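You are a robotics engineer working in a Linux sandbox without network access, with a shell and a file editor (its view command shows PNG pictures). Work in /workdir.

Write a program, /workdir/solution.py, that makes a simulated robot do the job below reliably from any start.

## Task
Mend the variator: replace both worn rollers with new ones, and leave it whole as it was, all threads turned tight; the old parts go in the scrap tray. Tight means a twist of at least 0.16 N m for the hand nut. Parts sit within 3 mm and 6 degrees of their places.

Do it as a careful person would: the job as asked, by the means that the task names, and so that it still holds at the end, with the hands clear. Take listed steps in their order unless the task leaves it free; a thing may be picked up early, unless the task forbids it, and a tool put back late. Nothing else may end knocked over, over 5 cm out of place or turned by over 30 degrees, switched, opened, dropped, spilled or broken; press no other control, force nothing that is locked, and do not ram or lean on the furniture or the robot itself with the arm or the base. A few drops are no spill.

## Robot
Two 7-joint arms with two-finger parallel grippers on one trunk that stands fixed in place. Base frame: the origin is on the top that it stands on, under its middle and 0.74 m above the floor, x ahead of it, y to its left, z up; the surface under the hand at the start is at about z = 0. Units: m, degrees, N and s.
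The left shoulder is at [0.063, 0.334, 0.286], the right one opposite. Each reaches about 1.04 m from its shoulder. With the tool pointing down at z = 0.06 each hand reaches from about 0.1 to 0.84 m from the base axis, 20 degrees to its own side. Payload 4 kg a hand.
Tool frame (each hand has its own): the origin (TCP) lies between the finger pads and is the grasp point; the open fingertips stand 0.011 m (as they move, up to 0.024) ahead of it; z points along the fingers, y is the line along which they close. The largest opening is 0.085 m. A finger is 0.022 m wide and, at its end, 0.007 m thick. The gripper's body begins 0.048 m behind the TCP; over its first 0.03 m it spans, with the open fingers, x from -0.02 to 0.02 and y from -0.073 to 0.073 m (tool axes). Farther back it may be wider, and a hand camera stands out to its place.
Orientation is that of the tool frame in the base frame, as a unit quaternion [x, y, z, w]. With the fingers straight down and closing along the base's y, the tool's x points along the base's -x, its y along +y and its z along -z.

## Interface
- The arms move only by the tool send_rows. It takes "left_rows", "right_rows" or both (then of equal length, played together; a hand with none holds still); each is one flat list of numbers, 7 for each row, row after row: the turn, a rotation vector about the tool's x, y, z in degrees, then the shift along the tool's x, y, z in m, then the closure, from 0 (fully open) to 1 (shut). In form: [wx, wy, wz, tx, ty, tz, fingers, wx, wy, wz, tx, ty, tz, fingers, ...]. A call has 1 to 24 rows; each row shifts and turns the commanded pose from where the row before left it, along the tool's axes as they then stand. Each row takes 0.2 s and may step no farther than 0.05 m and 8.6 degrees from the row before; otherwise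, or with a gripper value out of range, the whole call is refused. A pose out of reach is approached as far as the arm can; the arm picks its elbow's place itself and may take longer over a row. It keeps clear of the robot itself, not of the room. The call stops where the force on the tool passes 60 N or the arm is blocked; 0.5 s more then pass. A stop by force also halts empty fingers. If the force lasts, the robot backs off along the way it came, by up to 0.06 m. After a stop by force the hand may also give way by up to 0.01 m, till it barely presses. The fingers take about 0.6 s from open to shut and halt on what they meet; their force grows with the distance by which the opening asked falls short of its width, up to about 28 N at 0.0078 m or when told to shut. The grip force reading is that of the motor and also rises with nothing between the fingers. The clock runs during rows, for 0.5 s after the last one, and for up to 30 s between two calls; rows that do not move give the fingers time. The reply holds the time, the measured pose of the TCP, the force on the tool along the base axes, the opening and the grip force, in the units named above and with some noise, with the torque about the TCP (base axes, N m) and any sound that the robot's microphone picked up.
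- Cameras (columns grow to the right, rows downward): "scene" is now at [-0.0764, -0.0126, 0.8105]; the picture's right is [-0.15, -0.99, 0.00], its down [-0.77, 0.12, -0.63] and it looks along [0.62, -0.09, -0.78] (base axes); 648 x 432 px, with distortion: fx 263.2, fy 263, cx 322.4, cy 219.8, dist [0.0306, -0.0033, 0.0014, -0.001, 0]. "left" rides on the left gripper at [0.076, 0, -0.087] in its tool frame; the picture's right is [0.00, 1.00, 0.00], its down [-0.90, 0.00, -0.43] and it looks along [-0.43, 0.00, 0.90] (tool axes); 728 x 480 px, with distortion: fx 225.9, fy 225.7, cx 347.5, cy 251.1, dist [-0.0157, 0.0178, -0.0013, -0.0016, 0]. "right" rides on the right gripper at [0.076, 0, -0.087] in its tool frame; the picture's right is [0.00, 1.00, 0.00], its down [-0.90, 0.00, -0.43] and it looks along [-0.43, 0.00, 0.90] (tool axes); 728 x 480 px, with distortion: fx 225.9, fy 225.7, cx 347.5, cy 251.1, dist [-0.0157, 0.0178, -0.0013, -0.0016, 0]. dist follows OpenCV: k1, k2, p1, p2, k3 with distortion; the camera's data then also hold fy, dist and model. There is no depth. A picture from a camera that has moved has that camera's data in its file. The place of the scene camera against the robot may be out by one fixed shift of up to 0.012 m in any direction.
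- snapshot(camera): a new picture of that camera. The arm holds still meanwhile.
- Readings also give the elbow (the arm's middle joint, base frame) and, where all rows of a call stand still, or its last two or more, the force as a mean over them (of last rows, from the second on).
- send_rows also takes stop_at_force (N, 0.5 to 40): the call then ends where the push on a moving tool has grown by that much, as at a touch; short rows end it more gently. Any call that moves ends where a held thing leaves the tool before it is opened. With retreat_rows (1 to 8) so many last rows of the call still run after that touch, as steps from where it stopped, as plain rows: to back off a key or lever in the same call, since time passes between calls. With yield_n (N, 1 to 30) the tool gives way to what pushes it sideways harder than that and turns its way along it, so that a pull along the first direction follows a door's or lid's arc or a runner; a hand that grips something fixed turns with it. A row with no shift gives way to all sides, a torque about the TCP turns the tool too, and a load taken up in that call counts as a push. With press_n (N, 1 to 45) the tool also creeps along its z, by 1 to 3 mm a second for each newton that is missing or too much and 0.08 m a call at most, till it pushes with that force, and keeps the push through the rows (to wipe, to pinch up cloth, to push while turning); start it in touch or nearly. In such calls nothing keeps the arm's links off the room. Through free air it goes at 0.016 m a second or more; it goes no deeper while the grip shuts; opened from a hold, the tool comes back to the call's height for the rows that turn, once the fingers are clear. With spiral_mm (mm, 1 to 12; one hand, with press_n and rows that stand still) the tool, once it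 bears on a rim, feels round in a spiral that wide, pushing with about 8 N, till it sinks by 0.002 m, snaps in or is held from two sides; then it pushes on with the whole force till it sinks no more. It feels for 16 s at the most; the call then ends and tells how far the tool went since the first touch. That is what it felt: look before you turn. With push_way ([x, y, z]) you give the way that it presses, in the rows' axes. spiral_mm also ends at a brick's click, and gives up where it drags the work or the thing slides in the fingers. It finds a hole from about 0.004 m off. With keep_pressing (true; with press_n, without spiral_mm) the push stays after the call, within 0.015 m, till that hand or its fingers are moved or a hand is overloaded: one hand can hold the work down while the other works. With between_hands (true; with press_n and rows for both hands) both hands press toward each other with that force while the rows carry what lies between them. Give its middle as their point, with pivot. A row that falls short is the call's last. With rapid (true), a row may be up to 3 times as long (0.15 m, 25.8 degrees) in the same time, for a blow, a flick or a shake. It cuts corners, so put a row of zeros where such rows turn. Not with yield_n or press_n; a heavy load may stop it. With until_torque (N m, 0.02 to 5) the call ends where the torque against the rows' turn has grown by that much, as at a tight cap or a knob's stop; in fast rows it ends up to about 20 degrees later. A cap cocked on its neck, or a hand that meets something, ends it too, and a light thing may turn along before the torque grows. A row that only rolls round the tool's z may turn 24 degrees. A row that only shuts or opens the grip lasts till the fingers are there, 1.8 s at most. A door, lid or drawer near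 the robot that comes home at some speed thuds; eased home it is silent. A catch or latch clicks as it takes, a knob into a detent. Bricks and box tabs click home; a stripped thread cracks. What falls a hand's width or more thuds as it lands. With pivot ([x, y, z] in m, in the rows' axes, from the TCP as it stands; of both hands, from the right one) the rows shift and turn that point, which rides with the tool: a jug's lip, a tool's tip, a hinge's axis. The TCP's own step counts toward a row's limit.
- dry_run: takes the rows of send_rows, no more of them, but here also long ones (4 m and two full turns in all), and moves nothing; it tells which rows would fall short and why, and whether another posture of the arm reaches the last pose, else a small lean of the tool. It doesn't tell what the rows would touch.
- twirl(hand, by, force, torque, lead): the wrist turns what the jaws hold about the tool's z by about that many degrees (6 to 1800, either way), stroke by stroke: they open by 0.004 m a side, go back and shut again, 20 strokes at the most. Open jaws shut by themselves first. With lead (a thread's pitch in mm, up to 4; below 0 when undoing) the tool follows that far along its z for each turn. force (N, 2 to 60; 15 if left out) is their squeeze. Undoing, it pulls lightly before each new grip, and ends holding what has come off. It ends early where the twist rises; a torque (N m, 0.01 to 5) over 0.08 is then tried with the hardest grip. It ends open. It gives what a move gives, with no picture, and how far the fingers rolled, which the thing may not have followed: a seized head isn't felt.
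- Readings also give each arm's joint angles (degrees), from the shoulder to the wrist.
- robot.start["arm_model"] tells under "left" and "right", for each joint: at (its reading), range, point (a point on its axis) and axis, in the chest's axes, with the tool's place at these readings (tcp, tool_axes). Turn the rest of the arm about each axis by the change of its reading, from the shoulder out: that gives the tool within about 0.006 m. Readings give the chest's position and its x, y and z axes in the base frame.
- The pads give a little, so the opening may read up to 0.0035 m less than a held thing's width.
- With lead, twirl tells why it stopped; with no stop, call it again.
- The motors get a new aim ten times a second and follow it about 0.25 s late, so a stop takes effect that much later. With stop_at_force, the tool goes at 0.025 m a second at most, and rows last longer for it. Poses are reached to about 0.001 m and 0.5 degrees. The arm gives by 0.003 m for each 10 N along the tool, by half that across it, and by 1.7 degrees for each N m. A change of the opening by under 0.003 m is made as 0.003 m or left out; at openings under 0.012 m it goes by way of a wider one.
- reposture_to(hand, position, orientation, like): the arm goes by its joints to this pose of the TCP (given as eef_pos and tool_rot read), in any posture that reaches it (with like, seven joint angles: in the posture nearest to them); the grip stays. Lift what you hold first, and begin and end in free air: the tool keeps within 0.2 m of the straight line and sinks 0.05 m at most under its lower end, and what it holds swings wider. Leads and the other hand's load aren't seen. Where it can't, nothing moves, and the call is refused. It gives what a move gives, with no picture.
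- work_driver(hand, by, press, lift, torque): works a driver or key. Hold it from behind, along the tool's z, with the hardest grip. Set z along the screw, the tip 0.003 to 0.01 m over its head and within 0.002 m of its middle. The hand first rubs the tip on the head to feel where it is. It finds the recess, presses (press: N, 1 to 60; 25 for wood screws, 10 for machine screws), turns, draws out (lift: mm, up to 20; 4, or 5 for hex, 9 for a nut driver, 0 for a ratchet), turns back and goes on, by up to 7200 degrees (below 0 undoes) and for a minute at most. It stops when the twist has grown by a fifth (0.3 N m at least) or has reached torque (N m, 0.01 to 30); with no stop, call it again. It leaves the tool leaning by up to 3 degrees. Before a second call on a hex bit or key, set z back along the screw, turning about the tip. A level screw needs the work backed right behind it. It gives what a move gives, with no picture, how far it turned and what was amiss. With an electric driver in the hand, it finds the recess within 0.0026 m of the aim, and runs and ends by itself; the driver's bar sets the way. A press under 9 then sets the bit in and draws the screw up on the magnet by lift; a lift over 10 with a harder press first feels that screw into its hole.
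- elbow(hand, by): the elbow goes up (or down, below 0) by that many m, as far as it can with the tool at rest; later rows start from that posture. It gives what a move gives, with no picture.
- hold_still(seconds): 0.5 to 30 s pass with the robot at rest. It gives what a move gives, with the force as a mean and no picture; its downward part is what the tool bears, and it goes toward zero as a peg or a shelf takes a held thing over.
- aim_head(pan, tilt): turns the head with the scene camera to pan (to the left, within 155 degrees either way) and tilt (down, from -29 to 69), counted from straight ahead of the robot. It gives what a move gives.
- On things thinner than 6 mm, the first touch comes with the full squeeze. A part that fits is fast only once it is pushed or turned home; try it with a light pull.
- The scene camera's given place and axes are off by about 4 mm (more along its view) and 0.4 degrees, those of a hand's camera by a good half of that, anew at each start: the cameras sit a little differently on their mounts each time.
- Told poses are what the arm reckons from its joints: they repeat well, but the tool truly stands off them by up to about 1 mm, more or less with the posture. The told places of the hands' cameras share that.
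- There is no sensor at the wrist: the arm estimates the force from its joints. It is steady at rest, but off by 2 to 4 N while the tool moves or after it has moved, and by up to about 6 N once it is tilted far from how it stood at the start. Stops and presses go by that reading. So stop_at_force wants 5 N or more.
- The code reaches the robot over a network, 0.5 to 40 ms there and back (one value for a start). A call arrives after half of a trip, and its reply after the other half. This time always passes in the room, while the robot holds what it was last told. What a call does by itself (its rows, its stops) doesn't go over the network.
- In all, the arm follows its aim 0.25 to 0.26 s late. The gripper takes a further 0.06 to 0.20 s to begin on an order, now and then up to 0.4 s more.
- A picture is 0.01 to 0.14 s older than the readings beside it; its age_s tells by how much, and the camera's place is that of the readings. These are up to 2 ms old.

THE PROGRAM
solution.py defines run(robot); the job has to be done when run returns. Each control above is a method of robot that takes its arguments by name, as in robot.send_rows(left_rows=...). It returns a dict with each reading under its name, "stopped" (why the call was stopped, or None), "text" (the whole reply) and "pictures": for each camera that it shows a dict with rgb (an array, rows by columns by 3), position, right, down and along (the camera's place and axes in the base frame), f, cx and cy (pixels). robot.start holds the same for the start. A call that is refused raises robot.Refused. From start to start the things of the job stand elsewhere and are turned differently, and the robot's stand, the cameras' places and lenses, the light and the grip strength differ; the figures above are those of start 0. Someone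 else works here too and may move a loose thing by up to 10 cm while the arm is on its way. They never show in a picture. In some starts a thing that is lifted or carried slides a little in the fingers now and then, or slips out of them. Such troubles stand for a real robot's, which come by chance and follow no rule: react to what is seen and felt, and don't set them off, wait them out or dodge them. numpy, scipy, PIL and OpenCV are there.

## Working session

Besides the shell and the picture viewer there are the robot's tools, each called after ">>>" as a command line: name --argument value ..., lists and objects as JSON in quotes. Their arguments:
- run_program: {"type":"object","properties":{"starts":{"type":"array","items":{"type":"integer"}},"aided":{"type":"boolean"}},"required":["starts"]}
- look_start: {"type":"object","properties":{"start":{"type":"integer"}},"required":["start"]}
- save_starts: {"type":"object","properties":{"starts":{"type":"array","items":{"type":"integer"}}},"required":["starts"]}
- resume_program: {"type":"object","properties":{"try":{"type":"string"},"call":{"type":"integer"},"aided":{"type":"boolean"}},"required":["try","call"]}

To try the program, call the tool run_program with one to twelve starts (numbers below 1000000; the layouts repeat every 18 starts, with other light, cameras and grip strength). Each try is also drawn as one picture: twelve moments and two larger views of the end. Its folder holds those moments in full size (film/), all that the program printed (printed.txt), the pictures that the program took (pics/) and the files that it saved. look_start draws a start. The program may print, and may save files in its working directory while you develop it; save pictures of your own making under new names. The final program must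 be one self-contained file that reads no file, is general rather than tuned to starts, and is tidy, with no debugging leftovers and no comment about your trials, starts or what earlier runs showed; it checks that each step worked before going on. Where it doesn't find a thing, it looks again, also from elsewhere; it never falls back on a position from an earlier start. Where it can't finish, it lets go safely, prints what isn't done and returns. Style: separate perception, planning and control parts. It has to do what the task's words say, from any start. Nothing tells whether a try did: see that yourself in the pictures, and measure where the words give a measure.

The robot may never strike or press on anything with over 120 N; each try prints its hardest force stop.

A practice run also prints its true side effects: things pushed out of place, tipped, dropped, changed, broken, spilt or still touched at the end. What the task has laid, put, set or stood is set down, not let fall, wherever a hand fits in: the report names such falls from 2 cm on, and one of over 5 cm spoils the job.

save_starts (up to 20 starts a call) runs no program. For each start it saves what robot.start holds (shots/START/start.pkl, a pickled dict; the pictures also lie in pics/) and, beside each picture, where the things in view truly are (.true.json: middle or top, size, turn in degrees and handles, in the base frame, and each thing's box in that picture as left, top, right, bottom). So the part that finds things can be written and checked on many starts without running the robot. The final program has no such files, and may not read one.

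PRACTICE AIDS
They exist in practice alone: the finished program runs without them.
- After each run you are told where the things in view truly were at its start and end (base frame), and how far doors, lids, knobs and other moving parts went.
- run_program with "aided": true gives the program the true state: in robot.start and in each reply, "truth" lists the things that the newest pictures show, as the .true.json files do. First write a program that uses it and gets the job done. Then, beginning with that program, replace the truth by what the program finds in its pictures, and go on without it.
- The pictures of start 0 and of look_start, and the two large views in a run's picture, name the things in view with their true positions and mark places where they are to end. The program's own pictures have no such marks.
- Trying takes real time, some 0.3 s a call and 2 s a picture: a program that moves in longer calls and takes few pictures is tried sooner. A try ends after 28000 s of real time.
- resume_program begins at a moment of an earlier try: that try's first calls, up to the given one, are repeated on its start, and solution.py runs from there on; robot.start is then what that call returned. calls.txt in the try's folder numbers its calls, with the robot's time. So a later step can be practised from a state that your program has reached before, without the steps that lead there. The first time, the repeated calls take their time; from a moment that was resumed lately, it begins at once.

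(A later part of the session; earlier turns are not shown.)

```bash
cd /workdir; cat src/a_model.py src/b_view.py
```

```text
"""Mend the variator: take it apart, swap the worn rollers for new ones, and build it up again.

The right hand does the work and sees with its own camera. The file has five parts: what the
hand and the parts look like, perception, planning, control, and the job itself.
Units are metres and degrees, in the robot's base frame unless stated otherwise.
"""
import functools
import itertools
import math
from dataclasses import dataclass

import cv2
import numpy as np
from scipy.optimize import least_squares
from scipy.spatial.transform import Rotation as Rot

# ======================================================================================
# Models of the hand and of the parts
# ======================================================================================

UP = np.array([0.0, 0.0, 1.0])
FULL_GAP = 0.0851
CAMERA_AHEAD = 0.076        # the hand camera's place along the tool's x ...
CAMERA_ABOVE = 0.087        # ... and behind the TCP
BOARD_Z = 0.009


class Failure(Exception):
    """A step of the job could not be done."""


def at(xy, z):
    return np.array([xy[0], xy[1], z], float)


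def heading(degrees):
    return np.array([math.cos(math.radians(degrees)), math.sin(math.radians(degrees)), 0.0])


def bearing(vector):
    return math.degrees(math.atan2(vector[1], vector[0]))


def wrap(degrees, period=360.0):
    return (degrees + period / 2) % period - period / 2


def apart(a, b):
    """Distance as seen from above."""
    return math.hypot(a[0] - b[0], a[1] - b[1])


def turn(axis, degrees):
    return Rot.from_euler(axis, degrees, degrees=True).as_matrix()


@dataclass
class Pose:
    """Place and axes of a body."""
    p: np.ndarray
    R: np.ndarray

    def __call__(self, points):
        return np.asarray(points) @ self.R.T + self.p

    def __mul__(self, other):
        return Pose(self(other.p), self.R @ other.R)

    def inverse(self):
        return Pose(-self.R.T @ self.p, self.R.T)

    def scaled(self, share):
        """So much of this shift and turn."""
        return Pose(share * self.p, Rot.from_rotvec(share * Rot.from_matrix(self.R).as_rotvec()).as_matrix())

    @property
    def axis(self):
        return self.R[:, 2]

    @property
    def spin(self):
        return bearing(self.R[:, 0])

    @property
    def tilt(self):
        """Angle between the body's axis and the vertical, either way up."""
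        return math.degrees(math.acos(min(1.0, abs(self.R[2, 2]))))


def upright(p, spin=0.0):
    return Pose(np.array(p, float), turn('z', spin))


def lying(p, axis_bearing):
    return Pose(np.array(p, float), turn('z', axis_bearing) @ turn('y', 90))


def tool_axes(yaw, lean=0.0):
    """Fingers down; the camera on the side that bears yaw + 180; a lean above 0 lifts the camera."""
    return turn('z', yaw) @ turn('y', 180 + lean)


@dataclass
class Tool:
    """A pose of the TCP. The yaw is not wrapped: it follows the wrist joint."""
    p: np.ndarray
    yaw: float
    lean: float = 0.0

    @property
    def pose(self):
        return Pose(self.p, tool_axes(self.yaw, self.lean))

    def raised(self, by):
        return Tool(self.p + by * UP, self.yaw, self.lean)

    def at_height(self, z):
        return Tool(at(self.p, z), self.yaw, self.lean)

    def toward(self, other, share):
        return Tool(self.p + share * (other.p - self.p), self.yaw + share * (other.yaw - self.yaw),
                    self.lean + share * (other.lean - self.lean))


def tip_reach(gap):
    """How far the fingertips stand ahead of the TCP."""
    return 0.024 - 0.013 * (gap / FULL_GAP) ** 2.4


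def hand_blocks(gap):
    """The fingers and the palm, each as two rectangles (x0, x1, y0, y1, z) in the tool frame."""
    tip, half = tip_reach(gap), gap / 2
    finger = [(0.011, half, half + 0.007, tip), (0.011, half, half + 0.008, tip - 0.022),
              (0.013, half, half + 0.020, tip - 0.038), (0.019, half + 0.001, half + 0.029, tip - 0.050),
              (0.020, 0.008, 0.062 + 0.13 * gap, -0.070)]
    blocks = []
    for side in (1, -1):
        sections = [(-x, x, side * y0, side * y1, z) for x, y0, y1, z in finger]
        blocks += list(zip(sections, sections[1:]))
    return blocks + [((-0.020, 0.020, -0.035, 0.035, -0.051), (-0.038, 0.038, -0.045, 0.045, -0.085))]


ARM_BLOCKS = [((-0.049, 0.039, -0.039, 0.039, -0.085), (-0.049, 0.039, -0.039, 0.039, -0.20)),
              ((-0.047, 0.047, -0.047, 0.047, -0.20), (-0.047, 0.047, -0.047, 0.047, -0.35)),
              ((0.045, 0.100, -0.048, 0.048, -0.078), (0.045, 0.100, -0.048, 0.048, -0.16))]


def corners(*rectangles):
    return np.array([(x, y, z) for x0, x1, y0, y1, z in rectangles for x in (x0, x1) for y in (y0, y1)])


def revolve(*rings, count=48):
    """Points on circles (radius, height) about the z axis."""
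    a = np.linspace(0, 2 * math.pi, count, endpoint=False)
    return np.vstack([np.c_[r * np.cos(a), r * np.sin(a), np.full(count, z)] for r, z in rings])


@dataclass(eq=False)
class Part:
    """A round part. Its origin is the middle of its underside; that of a roller is its very middle."""
    name: str
    colour: str
    rings: list             # (radius, height) of the circles that make its outline; the last is the upper rim
    marks: list             # further circles that show as edges
    height: float           # of its top over the origin
    width: float = 0.0      # where the fingers take it
    grip: float = 0.0       # height of the TCP over the origin then
    seat: float = 0.0       # height of the origin in the whole variator
    middle: float = 0.0     # height of its very middle over the origin, for one that can roll

    def __post_init__(self):
        self.radius, self.rim = self.rings[-1]
        self.large = self.radius > 0.03
        self.outline = revolve(*self.rings, count=96 if self.large else 32)
        self.shapes = [(self.outline, self.colour)] + [(revolve(mark), '') for mark in self.marks]


NUT = Part('hand nut', 'red', [(0.0175, 0.0016), (0.01765, 0.0175)], [(0.0177, 0.0173), (0.0068, 0.0176)],
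           0.018, width=0.036, grip=0.0245, seat=0.143, middle=0.009)
WASHER = Part('washer', 'steel', [(0.0168, 0.0057)], [(0.0098, 0.0058)], 0.006, width=0.034, grip=0.0235, seat=0.137)
COVER = Part('dust cover', 'yellow', [(0.072, 0.0), (0.072, 0.030)], [], 0.041, width=0.028, grip=0.054, seat=0.096)
PLATE = Part('ramp plate', 'black', [(0.0621, 0.0019)], [], 0.0245, width=0.030, grip=0.0365, seat=0.100)
PULLEY = Part('sliding pulley', '', [(0.0697, 0.0363)], [(0.067, 0.0365), (0.0257, 0.0295)], 0.046, seat=0.066)
SPINDLE = Part('spindle', '', [(0.005, 0.0155)], [(0.0083, 0.0003)], 0.015, seat=0.140)
NEW_ROLLER = Part('new roller', 'green', [(0.0114, -0.009), (0.0114, 0.009)], [], 0.0115, width=0.018)
WORN_ROLLER = Part('worn roller', 'brown', [(0.011, -0.009), (0.011, 0.009)], [], 0.0115, width=0.018)
ROLLERS = (NEW_ROLLER, WORN_ROLLER)
ROLLING = ROLLERS + (NUT,)
FACE_TO_FACE = 0.018        # the length of these three

SPINDLE_TOP = SPINDLE.seat + SPINDLE.height
THREAD_PITCH = 0.002
STAND_HALF = 0.070
STAND_TOP = 0.027
CHANNELS = 6
ROLLER_CIRCLE = 0.0385      # the rollers' distance from the spindle ...
ROLLER_Z = 0.093            # ... and their height in the pulley
STRAY_Z = 0.096             # about the height of one that has fallen beside its channel
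WALL_Z = 0.094              # top of the channels' walls ...
WALL_SIDE = 0.0115          # ... and their distance from a channel's middle
POST_CIRCLE = 0.061         # the pulley's three guide posts ...
POST_Z = 0.112              # ... and their top
SHOE_CIRCLE = 0.056         # the ramp plate's guide shoes, in its own frame
SHOE_Z = 0.012
TRAY_FLOOR = 0.004          # over what the tray stands on


@dataclass
class Box:
    """A rectangular thing. Its origin is the middle of its underside."""
    colour: str
    half: np.ndarray
    height: float
    rounding: float         # radius of its corners ...
    taper: float = 0.0      # ... and by how much it is smaller below

    def __post_init__(self):
        arcs = revolve((self.rounding - self.taper, 0), (self.rounding, self.height), count=16) @ turn('z', 11.25)
        self.shapes = [(arcs + np.sign(arcs) * at(self.half - self.rounding, 0), self.colour)]

    def beyond(self, points):
        """How far points, in the box's own frame, lie outside it as seen from above; below 0 inside."""
        return (np.abs(points[..., :2]) - self.half).max(-1)


BOARD = Box('board', np.array([0.350, 0.165]), BOARD_Z, 0.001)
TRAY = Box('yellow', np.array([0.055, 0.050]), 0.030, 0.006, 0.0013)


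# ======================================================================================
# Perception
# ======================================================================================

BOARD_COLOUR = np.array([1.28, 1.0, 0.63])


class View:
    """One picture with its camera model, a mask of the hand, and colour classes."""

    def __init__(self, picture, gap=None, tool=None, mount=np.zeros(6), gain=np.ones(3)):
        self.rgb = picture['rgb']
        self.smooth = cv2.GaussianBlur(self.rgb.astype(np.float32), (0, 0), 0.7)
        self.told = Pose(np.array(picture['position'], float),
                         np.array([picture['right'], picture['down'], picture['along']], float).T)
        self.focal = np.array([picture['f'], picture.get('fy', picture['f'])])
        self.centre = np.array([picture['cx'], picture['cy']])
        self.dist = np.array(picture.get('dist', np.zeros(5)), float)
        self.gap, self.tool = gap, tool
        self.adjust(mount, gain)

    def place(self, mount):
        """Correct the told place of the camera by a shift and a turn in its own axes."""
        self.camera = self.told * Pose(mount[:3], Rot.from_rotvec(mount[3:]).as_matrix())

    def adjust(self, mount, gain):
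        self.place(mount)
        self.gain, self.masks = gain, {}
        self.clear = np.ones(self.rgb.shape[:2], np.float32)
        if self.tool is not None:
            for block in hand_blocks(self.gap):
                self.hide(self.tool(corners(*block)), 2)

    def hide(self, points, margin):
        """Leave a convex body out of the picture, with a margin in pixels."""
        hull = cv2.convexHull(self.project(points, True).astype(np.int32))
        cv2.fillConvexPoly(self.clear, hull, 0)
        cv2.polylines(self.clear, [hull], True, 0, 2 * margin + 1)
        self.masks = {}

    def project(self, points, far_out=False):
        """Pixels of points. Points well outside the field of view go to (-999, -999)."""
        c = (np.asarray(points) - self.camera.p) @ self.camera.R
        depth = np.maximum(c[..., 2], 1e-3)
        x, y = c[..., 0] / depth, c[..., 1] / depth
        k1, k2, p1, p2, k3 = self.dist
        r2 = np.minimum(x * x + y * y, 4.5)
        k = 1 + r2 * (k1 + r2 * (k2 + r2 * k3))
        uv = np.stack([x * k + 2 * p1 * x * y + p2 * (r2 + 2 * x * x),
                       y * k + 2 * p2 * x * y + p1 * (r2 + 2 * y * y)], -1) * self.focal + self.centre
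        return uv if far_out else np.where(((r2 < 4.5) & (c[..., 2] > 1e-3))[..., None], uv, -999.0)

    def on_level(self, uv, z):
        """Where the rays of these pixels meet the level z."""
        plain = cv2.undistortPoints(((np.reshape(uv, (-1, 1, 2)) - self.centre) / self.focal), np.eye(3), self.dist)
        rays = np.c_[plain.reshape(-1, 2), np.ones(len(plain))] @ self.camera.R.T
        return self.camera.p + rays * ((z - self.camera.p[2]) / np.minimum(rays[:, 2], -1e-3))[:, None]

    def read(self, image, uv):
        """Values of an image at pixels of any array shape; zero outside the picture."""
        flat = np.reshape(uv, (-1, uv.shape[-2], 2)).astype(np.float32)
        return cv2.remap(image, flat, None, cv2.INTER_LINEAR).reshape(uv.shape[:-1] + image.shape[2:])

    def share(self, colour, points):
        """The share of the visible ones among these points that have a colour; 0 if few are visible."""
        uv = self.project(points)
        seen = self.read(self.clear, uv).sum(-1)
        return self.read(self.mask(colour), uv).sum(-1) / np.maximum(seen, 0.2 * uv.shape[-2])

    def mask(self, colour):
        if colour not in self.masks:
            red, green, blue = cv2.split(self.smooth * self.gain.astype(np.float32) + 2)
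            r, b = red / green, blue / green
            glare, dim, dark = self.smooth > 238, green < 130, green < 0.45 * np.percentile(green[::8, ::8], 80)
            rule = {'red': lambda: (r > 1.9) & (red > 30) | glare[..., 0] & (r > 1.25) & (b > 0.78),
                    'green': lambda: (r < 0.85) & (b < 0.95) & (green > 14),
                    'brown': lambda: (r > 1.5) & (r < 2.6) & (b < 0.8) & (red > 25),
                    'yellow': lambda: (r > 1.0) & (r < 1.7) & (b < 0.52) & (red > 40) | glare[..., 1] & (b < 0.85),
                    'board': lambda: (r > 1.12) & (r < 1.45) & (b > 0.52) & (b < 0.675) & (red > 40),
                    'steel': lambda: (r > 0.85) & (r < 1.3) & (b > 0.76) & (b < 1.3),
                    'black': lambda: (r > 0.8) & (r < 1.35) & (b < 1.4) & (dark & (b > 0.62) | dim & (b > 0.8)),
                    'vivid': lambda: np.minimum(np.minimum(r, b), 1) < 0.6 * np.maximum(r, 1)}[colour]
            self.masks[colour] = rule().astype(np.float32) * self.clear
        return self.masks[colour]

    def blobs(self, colour, z, least):
        """Place on the level z and area of each patch of a colour that is larger than `least` square metres."""
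        mask = cv2.morphologyEx(self.mask(colour).astype(np.uint8), cv2.MORPH_OPEN, np.ones((2, 2), np.uint8))
        _, _, stats, middles = cv2.connectedComponentsWithStats(mask)
        found = []
        for pixels, uv in zip(stats[1:, cv2.CC_STAT_AREA], middles[1:]):
            if pixels >= 12:
                p = self.on_level(uv, z)[0]
                sight = p - self.camera.p
                area = pixels * (sight @ self.camera.axis) ** 3 / np.linalg.norm(sight) / self.focal[0] ** 2
                if area > least:
                    found.append((p, area))
        return found


class Grid:
    """A square of cells on a level plane."""

    def __init__(self, middle, half, cell):
        self.cell, self.count = cell, 2 * int(half / cell) + 1
        self.origin = np.array(middle[:2]) - cell * (self.count // 2)

    def points(self, z):
        steps = np.arange(self.count) * self.cell
        x, y = np.meshgrid(self.origin[0] + steps, self.origin[1] + steps)
        return np.stack([x, y, np.full_like(x, z)], -1)

    def index(self, points):
        return np.rint((np.asarray(points)[..., :2] - self.origin) / self.cell).astype(np.int32)

    def peak(self, score):
        _, best, _, where = cv2.minMaxLoc(score)
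        return self.origin + self.cell * np.array(where), best


def correlate(image, kernel):
    return cv2.filter2D(image.astype(np.float32), -1, kernel.astype(np.float32), borderType=cv2.BORDER_CONSTANT)


def spot_round(view, part, base, middle, half):
    """Look in a square for an upright part at the height `base`: its rim, filled with its colour."""
    cell = max(part.radius / 30, half / 200, 0.001)
    grid = Grid(middle, half + part.radius, cell)
    uv = view.project(grid.points(base + part.rim))
    top, clear = view.read(view.smooth, uv), view.read(view.clear, uv)
    inner = cv2.erode(clear, np.ones((3, 3)))
    gx, gy = cv2.Sobel(top, -1, 1, 0), cv2.Sobel(top, -1, 0, 1)
    weight = inner / ((gx * gx + gy * gy).sum(2) + 45.0 ** 2)
    steps = np.arange(-int(part.radius / cell) - 2, int(part.radius / cell) + 3) * cell
    x, y = np.meshgrid(steps, steps)
    r, angle = np.hypot(x, y), np.arctan2(y, x)
    ring = np.exp(-((r - part.radius) / cell) ** 2)
    edge = (correlate((gx * gx - gy * gy).sum(2) * weight, ring * np.cos(2 * angle))
            + correlate(2 * (gx * gy).sum(2) * weight, ring * np.sin(2 * angle)))
    score = np.maximum(edge, 0) / np.maximum(correlate(inner, ring), 0.55 * ring.sum())
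    if part.colour:
        face = (r > 0.62 * part.radius) & (r < 0.92 * part.radius)
        fill = correlate(view.read(view.mask(part.colour), uv), face)
        score *= fill / np.maximum(correlate(clear, face), 0.5 * face.sum())
    xy, best = grid.peak(score)
    return upright(at(xy, base)), best


def spot_box(views, box, base, middle, half):
    """Look in a square for a box at the height `base`: its colour inside its upper edge, and not outside."""
    cell, size = math.sqrt(box.half.max()) / 65, float(np.linalg.norm(box.half))
    grid = Grid(middle, half + size, cell)
    coloured = seen = 0
    for view in views:
        uv = view.project(grid.points(base + 0.6 * box.height))
        coloured, seen = coloured + view.read(view.mask(box.colour), uv), seen + view.read(view.clear, uv)
    evidence, visible = (2 * coloured - seen) / np.maximum(seen, 1), np.minimum(seen, 1)
    spots = Grid((0, 0), size + 6 * cell, cell).points(0)
    found = []
    for spin in np.arange(-90, 90, math.degrees(2.5 * cell / size)):
        beyond = box.beyond(spots @ turn('z', spin))
        inside, outside = (correlate(evidence, band) / np.maximum(correlate(visible, band), 0.45 * band.sum())
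                           for band in ((beyond < 0) & (beyond > -5 * cell), (beyond > cell) & (beyond < 5 * cell)))
        xy, score = grid.peak((inside - outside) / 2)
        found.append((upright(at(xy, base), spin), score))
    return max(found, key=lambda f: f[1])


def silhouette(view, pose, shape):
    """Evenly spread points of a convex shape (in its own frame) on its outline, and their normals."""
    uv = view.project(pose(shape), True)
    hull = cv2.convexHull(uv.astype(np.float32), returnPoints=False)[:, 0]
    hull = np.r_[hull, hull[0]]
    run = np.r_[0, np.cumsum(np.linalg.norm(np.diff(uv[hull], axis=0), axis=1))]
    spots = np.linspace(0, run[-1], int(np.clip(run[-1] / 2.5, 24, 160)), endpoint=False)
    points = np.stack([np.interp(spots, run, shape[hull, k]) for k in range(3)], -1)
    along = np.diff(uv[hull], axis=0)[np.searchsorted(run, spots, 'right') - 1]
    normals = np.c_[along[:, 1], -along[:, 0]] / np.linalg.norm(along, axis=1)[:, None]
    return points, normals


def trace_outline(view, pose, shape, colour, window):
    """Match a shape's outline with edges no farther than `window` pixels from it.

    Gives the outline's points that have an edge, their normals, the edges' pixels, and the
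    number of points that were free to be seen (at least two fifths of all).
    """
    points, normals = silhouette(view, pose, shape)
    uv = view.project(pose(points))
    steps = np.arange(-window - 2, window + 2.01, 0.25)
    line = uv[:, None] + steps[None, :, None] * normals[:, None]
    values, clear = view.read(view.smooth, line), view.read(view.clear, line)
    contrast = np.linalg.norm(values[:, 12:-4] - values[:, 4:-12], axis=2)
    merit = contrast * np.exp(-0.5 * (steps[8:-8] / window) ** 2) * (np.minimum(clear[:, :-16], clear[:, 16:]) > 0.5)
    if colour:
        inside = view.read(view.mask(colour), line)
        merit = merit * (0.05 + inside[:, :-16] * (1.2 - inside[:, 16:]))
    crest = np.zeros(contrast.shape, bool)
    crest[:, 1:-1] = (contrast[:, 1:-1] >= contrast[:, :-2]) & (contrast[:, 1:-1] > contrast[:, 2:])
    merit = merit * crest
    rows, best = np.arange(len(uv)), np.clip(merit.argmax(1), 1, merit.shape[1] - 2)
    a, b, c = (contrast[rows, best + k] for k in (-1, 0, 1))
    offsets = steps[8:-8][best] + 0.125 * (a - c) / np.minimum(a - 2 * b + c, -1e-6)
    good = (merit[rows, best] > 4) & (b > 8)
    free = max((clear[:, len(steps) // 2] > 0.5).sum(), 0.4 * len(uv))
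    return points[good], normals[good], (uv + offsets[:, None] * normals)[good], free


def misfit(view, pose, trace):
    points, normals, edges, _ = trace
    return ((view.project(pose(points), True) - edges) * normals).sum(1)


def fit_pose(views, part, guess, slack, windows=(7, 4, 2), frame=np.eye(3)):
    """Fit a part to its edges in the views.

    `slack` tells how far the pose may be from the guess: three shifts and three turns, along
    the axes of `frame`. Gives the pose and the share of the outline that lies on an edge.
    """
    scale = np.r_[slack[:3], np.radians(slack[3:])]

    def posed(x):
        step = x * scale
        return Pose(guess.p + frame @ step[:3], Rot.from_rotvec(frame @ step[3:]).as_matrix() @ guess.R)

    def residuals(x):
        pose = posed(x)
        return np.concatenate([misfit(view, pose, trace) for view, trace in traces])

    x = np.zeros(6)
    for window in windows:
        shapes = part.shapes if window <= 4 else part.shapes[:1]
        traces = [(view, trace_outline(view, posed(x), *shape, window)) for view in views for shape in shapes]
        r = residuals(x)
        if len(r) < 8:
            return guess, 0.0
        slopes = np.stack([(residuals(x + 1e-3 * e) - r) * 1e3 for e in np.eye(6)], -1)
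        step = np.zeros(6)
        for softness in np.geomspace(window, 0.2 * window, 6):
            weights = 1 / (1 + ((r + slopes @ step) / softness) ** 2) ** 2
            step = -np.linalg.solve(slopes.T @ (weights[:, None] * slopes) + np.eye(6), slopes.T @ (weights * r) + x)
        x = x + step
    return posed(x), float((np.abs(residuals(x)) < 1.0).sum() / sum(trace[3] for _, trace in traces))
```

```bash
cd /workdir; cat src/c_find.py
```

```text
def fit_flat(view, part, base, middle, half):
    """The best pose of an upright part at the height `base` within a square, and how well it fits."""
    guess, score = spot_round(view, part, base, middle, half)
    if score < 0.25:
        return guess, 0.0
    windows = (7, 4, 2) if part.colour else (3, 2, 2)
    return fit_pose([view], part, guess, [0.003, 0.003, 0.0003, 0.2, 0.2, 0.01], windows)


def find_seated(view, part, middle, half):
    """The pose of a part that sits on the spindle, within a square, or None."""
    pose, quality = fit_flat(view, part, part.seat, middle, half)
    return pose if quality > 0.5 else None


def sits_at(view, part, seated):
    """Whether a view shows a part in this pose on the spindle."""
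    if part is PLATE:
        face = seated(revolve((0.033, 0.012), (0.045, 0.008)))
        return (view.share('black', face) > 0.5 and view.share('green', face) < 0.03
                and plate_spin(view, seated) is not None)
    pose, quality = fit_pose([view], part, seated, [0.0015, 0.0015, 0.0015, 1, 1, 0.01], (5, 3, 2))
    colour = view.share(part.colour, pose(revolve((0.8 * part.radius, part.rim))))
    log('is_on', part.name, pose, quality, colour)  # DEV
    return quality > 0.5 and colour > 0.4 and apart(pose.p, seated.p) < 0.003 and abs(pose.p[2] - seated.p[2]) < 0.0035


def find_spindle(view, near):
    """The spindle's place, from its tip and shoulder, given that of a part that sits round it."""
    guess = upright(at(near, SPINDLE.seat))
    pose, quality = fit_pose([view], SPINDLE, guess, [0.001, 0.001, 0.0001, 0.01, 0.01, 0.01], (3, 2, 2))
    return (pose if quality > 0.4 else guess).p[:2]


def find_variator(views, middle, half):
    """The place of the whole variator, by its cover with the nut on top, or None."""
    best, place = 0.2, None
    for view in views:
        cover, score = spot_round(view, COVER, COVER.seat, middle, half)
        nut = view.share('red', upright(at(cover.p, NUT.seat))(revolve((0.004, 0.012), (0.013, 0.018))))
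        if score > best and nut > 0.2:
            best, place = score, cover.p[:2]
    return place


def calibrate_camera(views, near):
    """Find how the hand camera sits on its mount, from views of the variator from several sides.

    Gives the correction of the mount and the variator's place, or None if the views disagree.
    """
    traces = []
    for view in views:
        guess, _ = spot_round(view, COVER, COVER.seat, near, 0.04)
        pose, quality = fit_pose([view], COVER, guess, [0.004, 0.004, 0.005, 1, 1, 0.01], (9, 5, 3, 2))
        if quality > 0.5:
            traces.append((view, COVER, trace_outline(view, pose, COVER.outline, COVER.colour, 2)))
    if len(traces) < 3:
        return None
    views = [view for view, _, _ in traces]
    scale = np.r_[[0.003] * 3, np.radians([0.25] * 3), 0.05, 0.05]

    def seated(part, x):
        return upright(at(near + x[6:] * scale[6:], part.seat))

    def residuals(x):
        for view in views:
            view.place(x[:6] * scale[:6])
        return np.concatenate([misfit(view, seated(part, x), trace) for view, part, trace in traces] + [x])

    x = np.zeros(8)
    for window in (3, 2, 2):
        x = least_squares(residuals, x, loss='soft_l1', f_scale=0.4, max_nfev=12).x
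        residuals(x)
        traces = [(view, part, trace_outline(view, seated(part, x), part.outline, part.colour, window))
                  for view in views for part in (COVER, NUT)]
    for view, part, trace in traces:
        if part is COVER and (np.abs(misfit(view, seated(part, x), trace)) < 1.0).sum() < 0.5 * trace[3]:
            return None
    return x[:6] * scale[:6], seated(COVER, x).p[:2]


def colour_gain(view, centre):
    """Gains that give the board round the variator its usual colour."""
    uv = view.project(upright(at(centre, BOARD_Z))(revolve((0.12, 0), (0.14, 0), (0.16, 0), count=90)))
    colours = view.read(view.smooth, uv)[view.read(view.clear, uv) > 0.5] + 2
    colours = colours / colours[:, 1:2]
    woody = colours[(colours[:, 0] > 1.1) & (colours[:, 0] < 1.5) & (colours[:, 2] > 0.5) & (colours[:, 2] < 0.74)]
    return BOARD_COLOUR / np.median(woody, axis=0) if len(woody) > 20 else np.ones(3)


@dataclass
class Board:
    """The work board: its pose, the cells with small rails on it, and the side where the leaflet stands."""
    pose: Pose
    rails: np.ndarray
    leaflet: np.ndarray

    def beyond(self, points):
        return BOARD.beyond(self.pose.inverse()(points))

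    def toward_leaflet(self, points):
        """How far points lie past the board's edge on the leaflet's side."""
        if not self.leaflet.any():
            return np.full(np.shape(points)[:-1], -1.0)
        return self.pose.inverse()(points) @ self.leaflet - BOARD.half @ np.abs(self.leaflet[:2])

    def level(self, point):
        return BOARD_Z if self.beyond(at(point, 0)) < 0 else 0.0


def find_board(views, centre):
    """The board that the variator stands on, or None. The first view has to be one from above."""
    guess, score = spot_box(views, BOARD, 0.0, centre, 0.3)
    log('board score', score)  # DEV
    if score < 0.4:
        return None
    pose, _ = fit_pose(views, BOARD, guess, [0.01, 0.01, 0.0001, 0.01, 0.01, 2], (14, 10, 7, 4, 2))
    board, view = Board(pose, np.zeros((0, 3)), np.zeros(3)), views[0]
    cells = Grid(pose.p, 0.45, 0.002).points(BOARD_Z)
    uv, outside = view.project(cells), board.beyond(cells)
    grey = np.log(view.read(view.smooth, uv).sum(2) + 10)
    wood = cv2.erode(view.read(view.mask('board'), uv), np.ones((3, 3)))
    lines = cv2.morphologyEx(grey, cv2.MORPH_BLACKHAT, np.ones((5, 5), np.uint8))
    board.rails = cells[(lines > 0.13) & (cv2.dilate(wood, np.ones((5, 5))) > 0.5) & (outside < -0.01)]
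    paper = np.zeros(outside.shape, bool)
    for view in views:
        uv = view.project(cells)
        green = view.read(view.smooth, uv)[..., 1]
        usual = np.median(green[(view.read(view.mask('board'), uv) > 0.5) & (outside < 0)])
        paper |= (view.read(view.mask('steel'), uv) > 0.5) & (green > usual)
    paper = pose.inverse()(cells[paper & (outside > 0) & (outside < 0.055)])
    sides = [(k, sign) for k in (0, 1) for sign in (1, -1)]
    counts = [(sign * paper[:, k] > BOARD.half[k]).sum() for k, sign in sides]
    log('paper', counts)  # DEV
    if max(counts) > 100:
        k, sign = sides[int(np.argmax(counts))]
        board.leaflet[k] = sign
    return board


def find_tray(view, board, middle, half):
    """The pose of the scrap tray's underside within a square, or None."""
    guess, score = spot_box([view], TRAY, BOARD_Z, middle, half)
    if score < 0.55 or board.beyond(guess.p) > 0.1 or board.toward_leaflet(guess.p) > 0:
        return None
    guesses = [upright(at(guess.p, board.level(guess.p)), guess.spin + a) for a in (0, 90)]
    fits = [fit_pose([view], TRAY, guess, [0.008, 0.008, 0.0005, 0.2, 0.2, 8], (14, 8, 4, 3, 2)) for guess in guesses]
    pose, quality = max(fits, key=lambda fit: fit[1])
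    log('tray score', score, quality)  # DEV
    return pose if quality > 0.45 else None


def fit_rolling(view, part, place, level):
    """The pose of a roller or the nut that rests on `level` near a place, and how well it fits."""
    toward = bearing(view.camera.p - place)
    guesses = [lying(at(place, level + part.radius) - part.middle * heading(way), way)
               for way in toward + np.arange(-75, 90, 30)]
    if part in ROLLERS:
        guesses.append(upright(at(place, level + part.width / 2)))
    slack = [0.004, 0.004, 0.0005, 1.5, 1.5, 15] if level <= BOARD_Z + 0.001 else [0.004, 0.004, 0.004, 8, 8, 15]
    fits = [fit_pose([view], part, guess, slack, (6, 4, 3, 2)) for guess in guesses]
    if part is NEW_ROLLER:
        fits = [(pose, quality * brass_agrees(view, pose)) for pose, quality in fits]
    return max(fits, key=lambda fit: fit[1])


def brass_agrees(view, pose):
    """How well the picture shows a new roller's brass core where the pose puts it, and nowhere else."""
    toward = view.camera.p - pose.p
    toward /= np.linalg.norm(toward)
    facing = toward @ pose.axis
    side = revolve((0.0114, -0.005), (0.0114, 0.0), (0.0114, 0.005), count=24)
    side = side[(side * [1, 1, 0]) @ pose.R.T @ toward > 0.0114 * 0.6 * math.sqrt(1 - facing ** 2)]
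    green = view.share('green', pose(side)) if abs(facing) < 0.9 else 1.0
    core = revolve((0.002, math.copysign(0.009, facing)), (0.005, math.copysign(0.009, facing)), count=12)
    brass = 1 - view.share('green', pose(core)) if abs(facing) > 0.35 else 1.0
    return 0.3 + 0.7 * green * brass


def fit_blobs(view, part, ground, middle, half):
    """For each patch of a part's colour within a square: the best pose of such a part on the ground, and its merit."""
    def borne(point, level):
        inner, outer = ground(point + revolve((0.002, 0), (0.007, 0), count=12)).reshape(2, -1).max(1)
        return max(inner, outer) == level and (inner == level or level > BOARD_Z + 0.001)

    camera, around, found = view.camera.p, revolve((0.008, 0), count=8), []
    for place, _ in view.blobs(part.colour, BOARD_Z + part.radius, 7e-5):
        sight = (place - camera) / (place[2] - camera[2])
        levels = np.unique(ground(place + np.outer(np.arange(-0.01, 0.16, 0.002), sight)[:, None] + around))
        fits = []
        for level in levels[levels < min(0.15, camera[2] - 0.06)]:
            rest = camera + (level + part.radius - camera[2]) * sight
            if (ground(rest + around) == level).any() and np.abs(rest[:2] - middle[:2]).max() < half:
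                pose, merit = fit_rolling(view, part, rest, float(level))
                fits += [(pose, merit)] if borne(pose((0, 0, part.middle)), level) else []
        found += sorted(fits, key=lambda fit: fit[1])[-1:]
    return found


def leaning_guesses(view, part, ground, centre):
    """Poses of a large round part that leans on the variator: those that cover its colour and little else."""
    face = revolve(*((share * part.radius, part.rim) for share in (0.5, 0.75, 0.95)), count=16)
    underside, guesses = np.vstack([revolve((part.radius, 0), count=24), face]), []
    for way, tilt, out in itertools.product(range(0, 360, 12), range(15, 70, 10), np.arange(0.03, 0.13, 0.012)):
        pose = Pose(at(centre, 0) + out * heading(way), turn('z', way) @ turn('y', tilt))
        pose.p[2] = (ground(pose(underside)) - pose(underside)[:, 2]).max()
        sight = view.camera.p - pose((0, 0, part.rim))
        size = max(sight @ pose.axis, 0) / np.linalg.norm(sight) ** 3
        guesses.append((pose, (view.share(part.colour, pose(face)) - 0.75) * size))
    return [pose for pose, score in sorted(guesses, key=lambda guess: -guess[1])[:6] if score > 0]


def fit_tilted(view, part, ground, centre, middle, half):
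    """Poses, with their merits, of a round part that leans on something or lies on top of it."""
    levels = [z for z in (0.005, 0.015, 0.03, 0.05, 0.075, 0.1, 0.126, 0.14, 0.155) if z < view.camera.p[2] - 0.08]
    spotted = sorted((spot_round(view, part, level, middle, half) for level in levels), key=lambda spot: -spot[1])
    guesses = [guess for guess, score in spotted[:4] if score > 0.1]
    if part.large:
        guesses += leaning_guesses(view, part, ground, centre)
    windows = (16, 11, 7, 4, 3, 2) if part.large else (7, 5, 4, 3, 2)
    fits = [fit_pose([view], part, guess, [0.008, 0.008, 0.01, 8, 8, 8], windows) for guess in guesses]
    return [(pose, quality - 0.1) for pose, quality in fits
            if abs((pose(part.outline)[:, 2] - ground(pose(part.outline))).min()) < 0.03
            and shows_face(view, part, pose)]


def shows_face(view, part, pose):
    """Whether a round part's face is in view and has its colour; the open pulley has a like rim, but shows rollers."""
    face = pose(revolve((0.65 * part.radius, part.rim), (0.85 * part.radius, part.rim)))
    sight = view.camera.p - pose((0, 0, part.rim))
    return (sight @ pose.axis > 0.3 * np.linalg.norm(sight)
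            and view.share(part.colour, face) > 0.65 and view.share('green', face) < 0.05)


def find_loose(view, part, ground, centre, middle, half):
    """Poses of the parts of a kind that lie about within a square.

    `ground` gives the height under points, and `centre` is the variator's place.
    """
    if part in ROLLERS:
        least = 0.25 if part is NEW_ROLLER else 0.5     # nothing else is green, but much is brown
        fits = fit_blobs(view, part, ground, middle, half)
        log('blobs', part.name, fits)  # DEV
        return [pose for pose, merit in fits if merit > least]
    fits = []
    for level in (BOARD_Z, 0.0):
        pose, quality = fit_flat(view, part, level, middle, half)
        if abs(ground(pose.p) - level) < 0.001:
            if quality > 0.75:
                return [pose]
            fits.append((pose, quality))
    fits += fit_tilted(view, part, ground, centre, middle, half)
    if part is NUT:
        fits += [(pose, merit) for pose, merit in fit_blobs(view, part, ground, middle, half)
                 if view.share(NUT.colour, pose(revolve((0.012, NUT.middle)))) > 0.5]
    log('loose', part.name, fits)  # DEV
    return [pose for pose, merit in sorted(fits, key=lambda fit: fit[1])[-1:] if merit > 0.5]


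def pulley_spin(view, centre):
    """The bearing of one of the open pulley's channels, by the tops of their walls."""
    spins = np.arange(-30, 30, 0.25)
    along, across = np.meshgrid(np.linspace(0.034, 0.062, 12), [-0.002, 0, 0.002])
    sides = [np.stack([along, across + side * WALL_SIDE, np.full_like(along, WALL_Z)], -1) for side in (1, -1)]
    walls = np.array([side @ turn('z', 60 * k).T for k in range(CHANNELS) for side in sides])
    uv = view.project(np.array([upright(at(centre, 0), spin)(walls) for spin in spins]))
    grey = (view.read(view.smooth, uv).sum(-1) * view.read(view.clear, uv).min(-2, keepdims=True)).mean(-1)
    ridge = np.sqrt(np.abs(grey[..., 1] - grey[..., 0])) + np.sqrt(np.abs(grey[..., 1] - grey[..., 2]))
    score = ridge.mean(1)
    return float(spins[np.argmax(sum(np.roll(score, k) for k in range(-3, 4)))])


def channel_pose(centre, angle):
    """The pose of a roller in the channel of this bearing."""
    return lying(at(centre, ROLLER_Z) + ROLLER_CIRCLE * heading(angle), angle + 90)


def channel_content(view, centre, angle, before):
    """The kind of roller that lies properly in a channel, or None.

    One that was not there before has to show between the walls, and be longer along them than across.
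    """
    roller = upright(channel_pose(centre, angle).p, angle)

    def share(colour, x, y, z):
        """How much of a rectangle, given by its ranges along and across the channel, has a colour."""
        return view.share(colour, roller([(a, b, z) for a in np.linspace(*x, 41) for b in np.linspace(*y, 41)]))

    back, band, span = (-0.006, 0.006), (-0.004, 0.004), (-0.016, 0.016)
    for part in ROLLERS:
        on_walls = max(share(part.colour, back, (y, y), 0.001) for y in (-0.0125, 0.0125)) > 0.5
        crosswise = share(part.colour, span, band, 0.005) < share(part.colour, band, span, 0.005) + 0.015
        if share(part.colour, back, back, 0.007) > 0.6 and (part is before or not (on_walls or crosswise)):
            return part
    return None


def find_strays(view, centre):
    """Kind and rough pose of each roller in the grey, open pulley, as seen from overhead."""
    grid = Grid(centre, COVER.radius, 0.001)
    cells, found = grid.points(STRAY_Z), []
    vivid = view.read(np.maximum(view.mask('vivid'), view.mask('green')), view.project(cells))
    vivid[np.linalg.norm(cells[..., :2] - centre, axis=-1) > PULLEY.radius - 0.004] = 0
    while True:
        xy, score = grid.peak(cv2.GaussianBlur(vivid, (0, 0), 8))
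        if score < 0.25:
            return found
        patch = (np.linalg.norm(cells[..., :2] - xy, axis=-1) < 0.016) & (vivid > 0)
        part = NEW_ROLLER if view.share('green', cells[patch]) > 0.2 else WORN_ROLLER
        found.append((part, lying(at(xy, STRAY_Z), bearing(xy - centre) + 90)))
        vivid[patch] = 0


def plate_spin(view, pose):
    """The bearing of one of the ramp plate's three pairs of white shoes, or None."""
    spins = np.arange(-60, 60, 0.25)
    along, across = np.meshgrid(SHOE_CIRCLE + np.linspace(-0.003, 0.003, 4), [-0.0095, -0.005, 0.005, 0.0095])
    pair = np.stack([along, across, np.full_like(along, SHOE_Z)], -1)
    level = Pose(pose.p, pose.R @ turn('z', -pose.spin))
    uv = view.project(level(np.array([[pair @ turn('z', spin + 120 * k).T for k in range(3)] for spin in spins])))
    grey = np.log(view.read(view.smooth, uv)[..., 1].mean(-1) + 10)
    seen = view.read(view.clear, uv).min((-1, -2))
    score = ((np.minimum(grey[..., 1], grey[..., 2]) - (grey[..., 0] + grey[..., 3]) / 2) * seen).clip(0).sum(1)
    best = int(np.argmax(score))
    if score[best] < 0.35:
        return None
    near = np.arange(best - 10, best + 11)
    weights = (score[near % len(spins)] - 0.5 * score[best]).clip(0)
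    return float(spins[0] + 0.25 * (near @ weights) / weights.sum())


def fit_held(view, part, guess):
    """The pose of a part between the fingers, where it may have slid or tipped, or None."""
    tipping = 0.01 if part in ROLLERS else 5.0 if part.large else 2.0
    slack = [0.003, 0.0015, 0.003, 0.4, tipping, 0.01]
    best, merit = None, 0.45
    for slide in ([0, 0, 0], [0, 0, 0.004], [0.004, 0, 0], [-0.004, 0, 0], [0, 0, 0.008]):
        start = Pose(guess.p + view.tool.R @ slide, guess.R)
        pose, quality = fit_pose([view], part, start, slack, (8, 4, 3, 2), view.tool.R)
        if quality > merit:
            best, merit = pose, quality + 0.05
        if merit > 0.85:
            break
    spin = plate_spin(view, best) if part is PLATE and best is not None else None
    return best if spin is None else Pose(best.p, best.R @ turn('z', wrap(spin - 30 - best.spin, 120)))


def scrap_in_tray(view, tray):
    """Rough poses of the worn rollers in the tray. One on end shows a thin sickle; two may make one patch."""
    cells = Grid((0, 0), TRAY.half.max(), 0.001).points(TRAY_FLOOR + WORN_ROLLER.radius)
    brown = (view.read(view.mask('brown'), view.project(tray(cells))) > 0.5) & (TRAY.beyond(cells) < 0)
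    brown = cv2.morphologyEx(brown.astype(np.uint8), cv2.MORPH_OPEN, np.ones((2, 2), np.uint8))
    brown = cv2.morphologyEx(brown, cv2.MORPH_CLOSE, np.ones((5, 5), np.uint8))
    found = []
    for patch in cv2.findContours(brown, cv2.RETR_EXTERNAL, cv2.CHAIN_APPROX_NONE)[0]:
        (column, row), _ = cv2.minEnclosingCircle(patch)
        place, square_mm = cells[int(row), int(column)], cv2.contourArea(cv2.convexHull(patch))
        if square_mm > 50 and TRAY.beyond(place) < -0.006:
            log('scrap area', square_mm)  # DEV
            shifts = (0,) if square_mm < 510 else (-0.01, 0.01)
            found += [lying(tray(place + (shift, 0, 0)), tray.spin) for shift in shifts]
    return found
```

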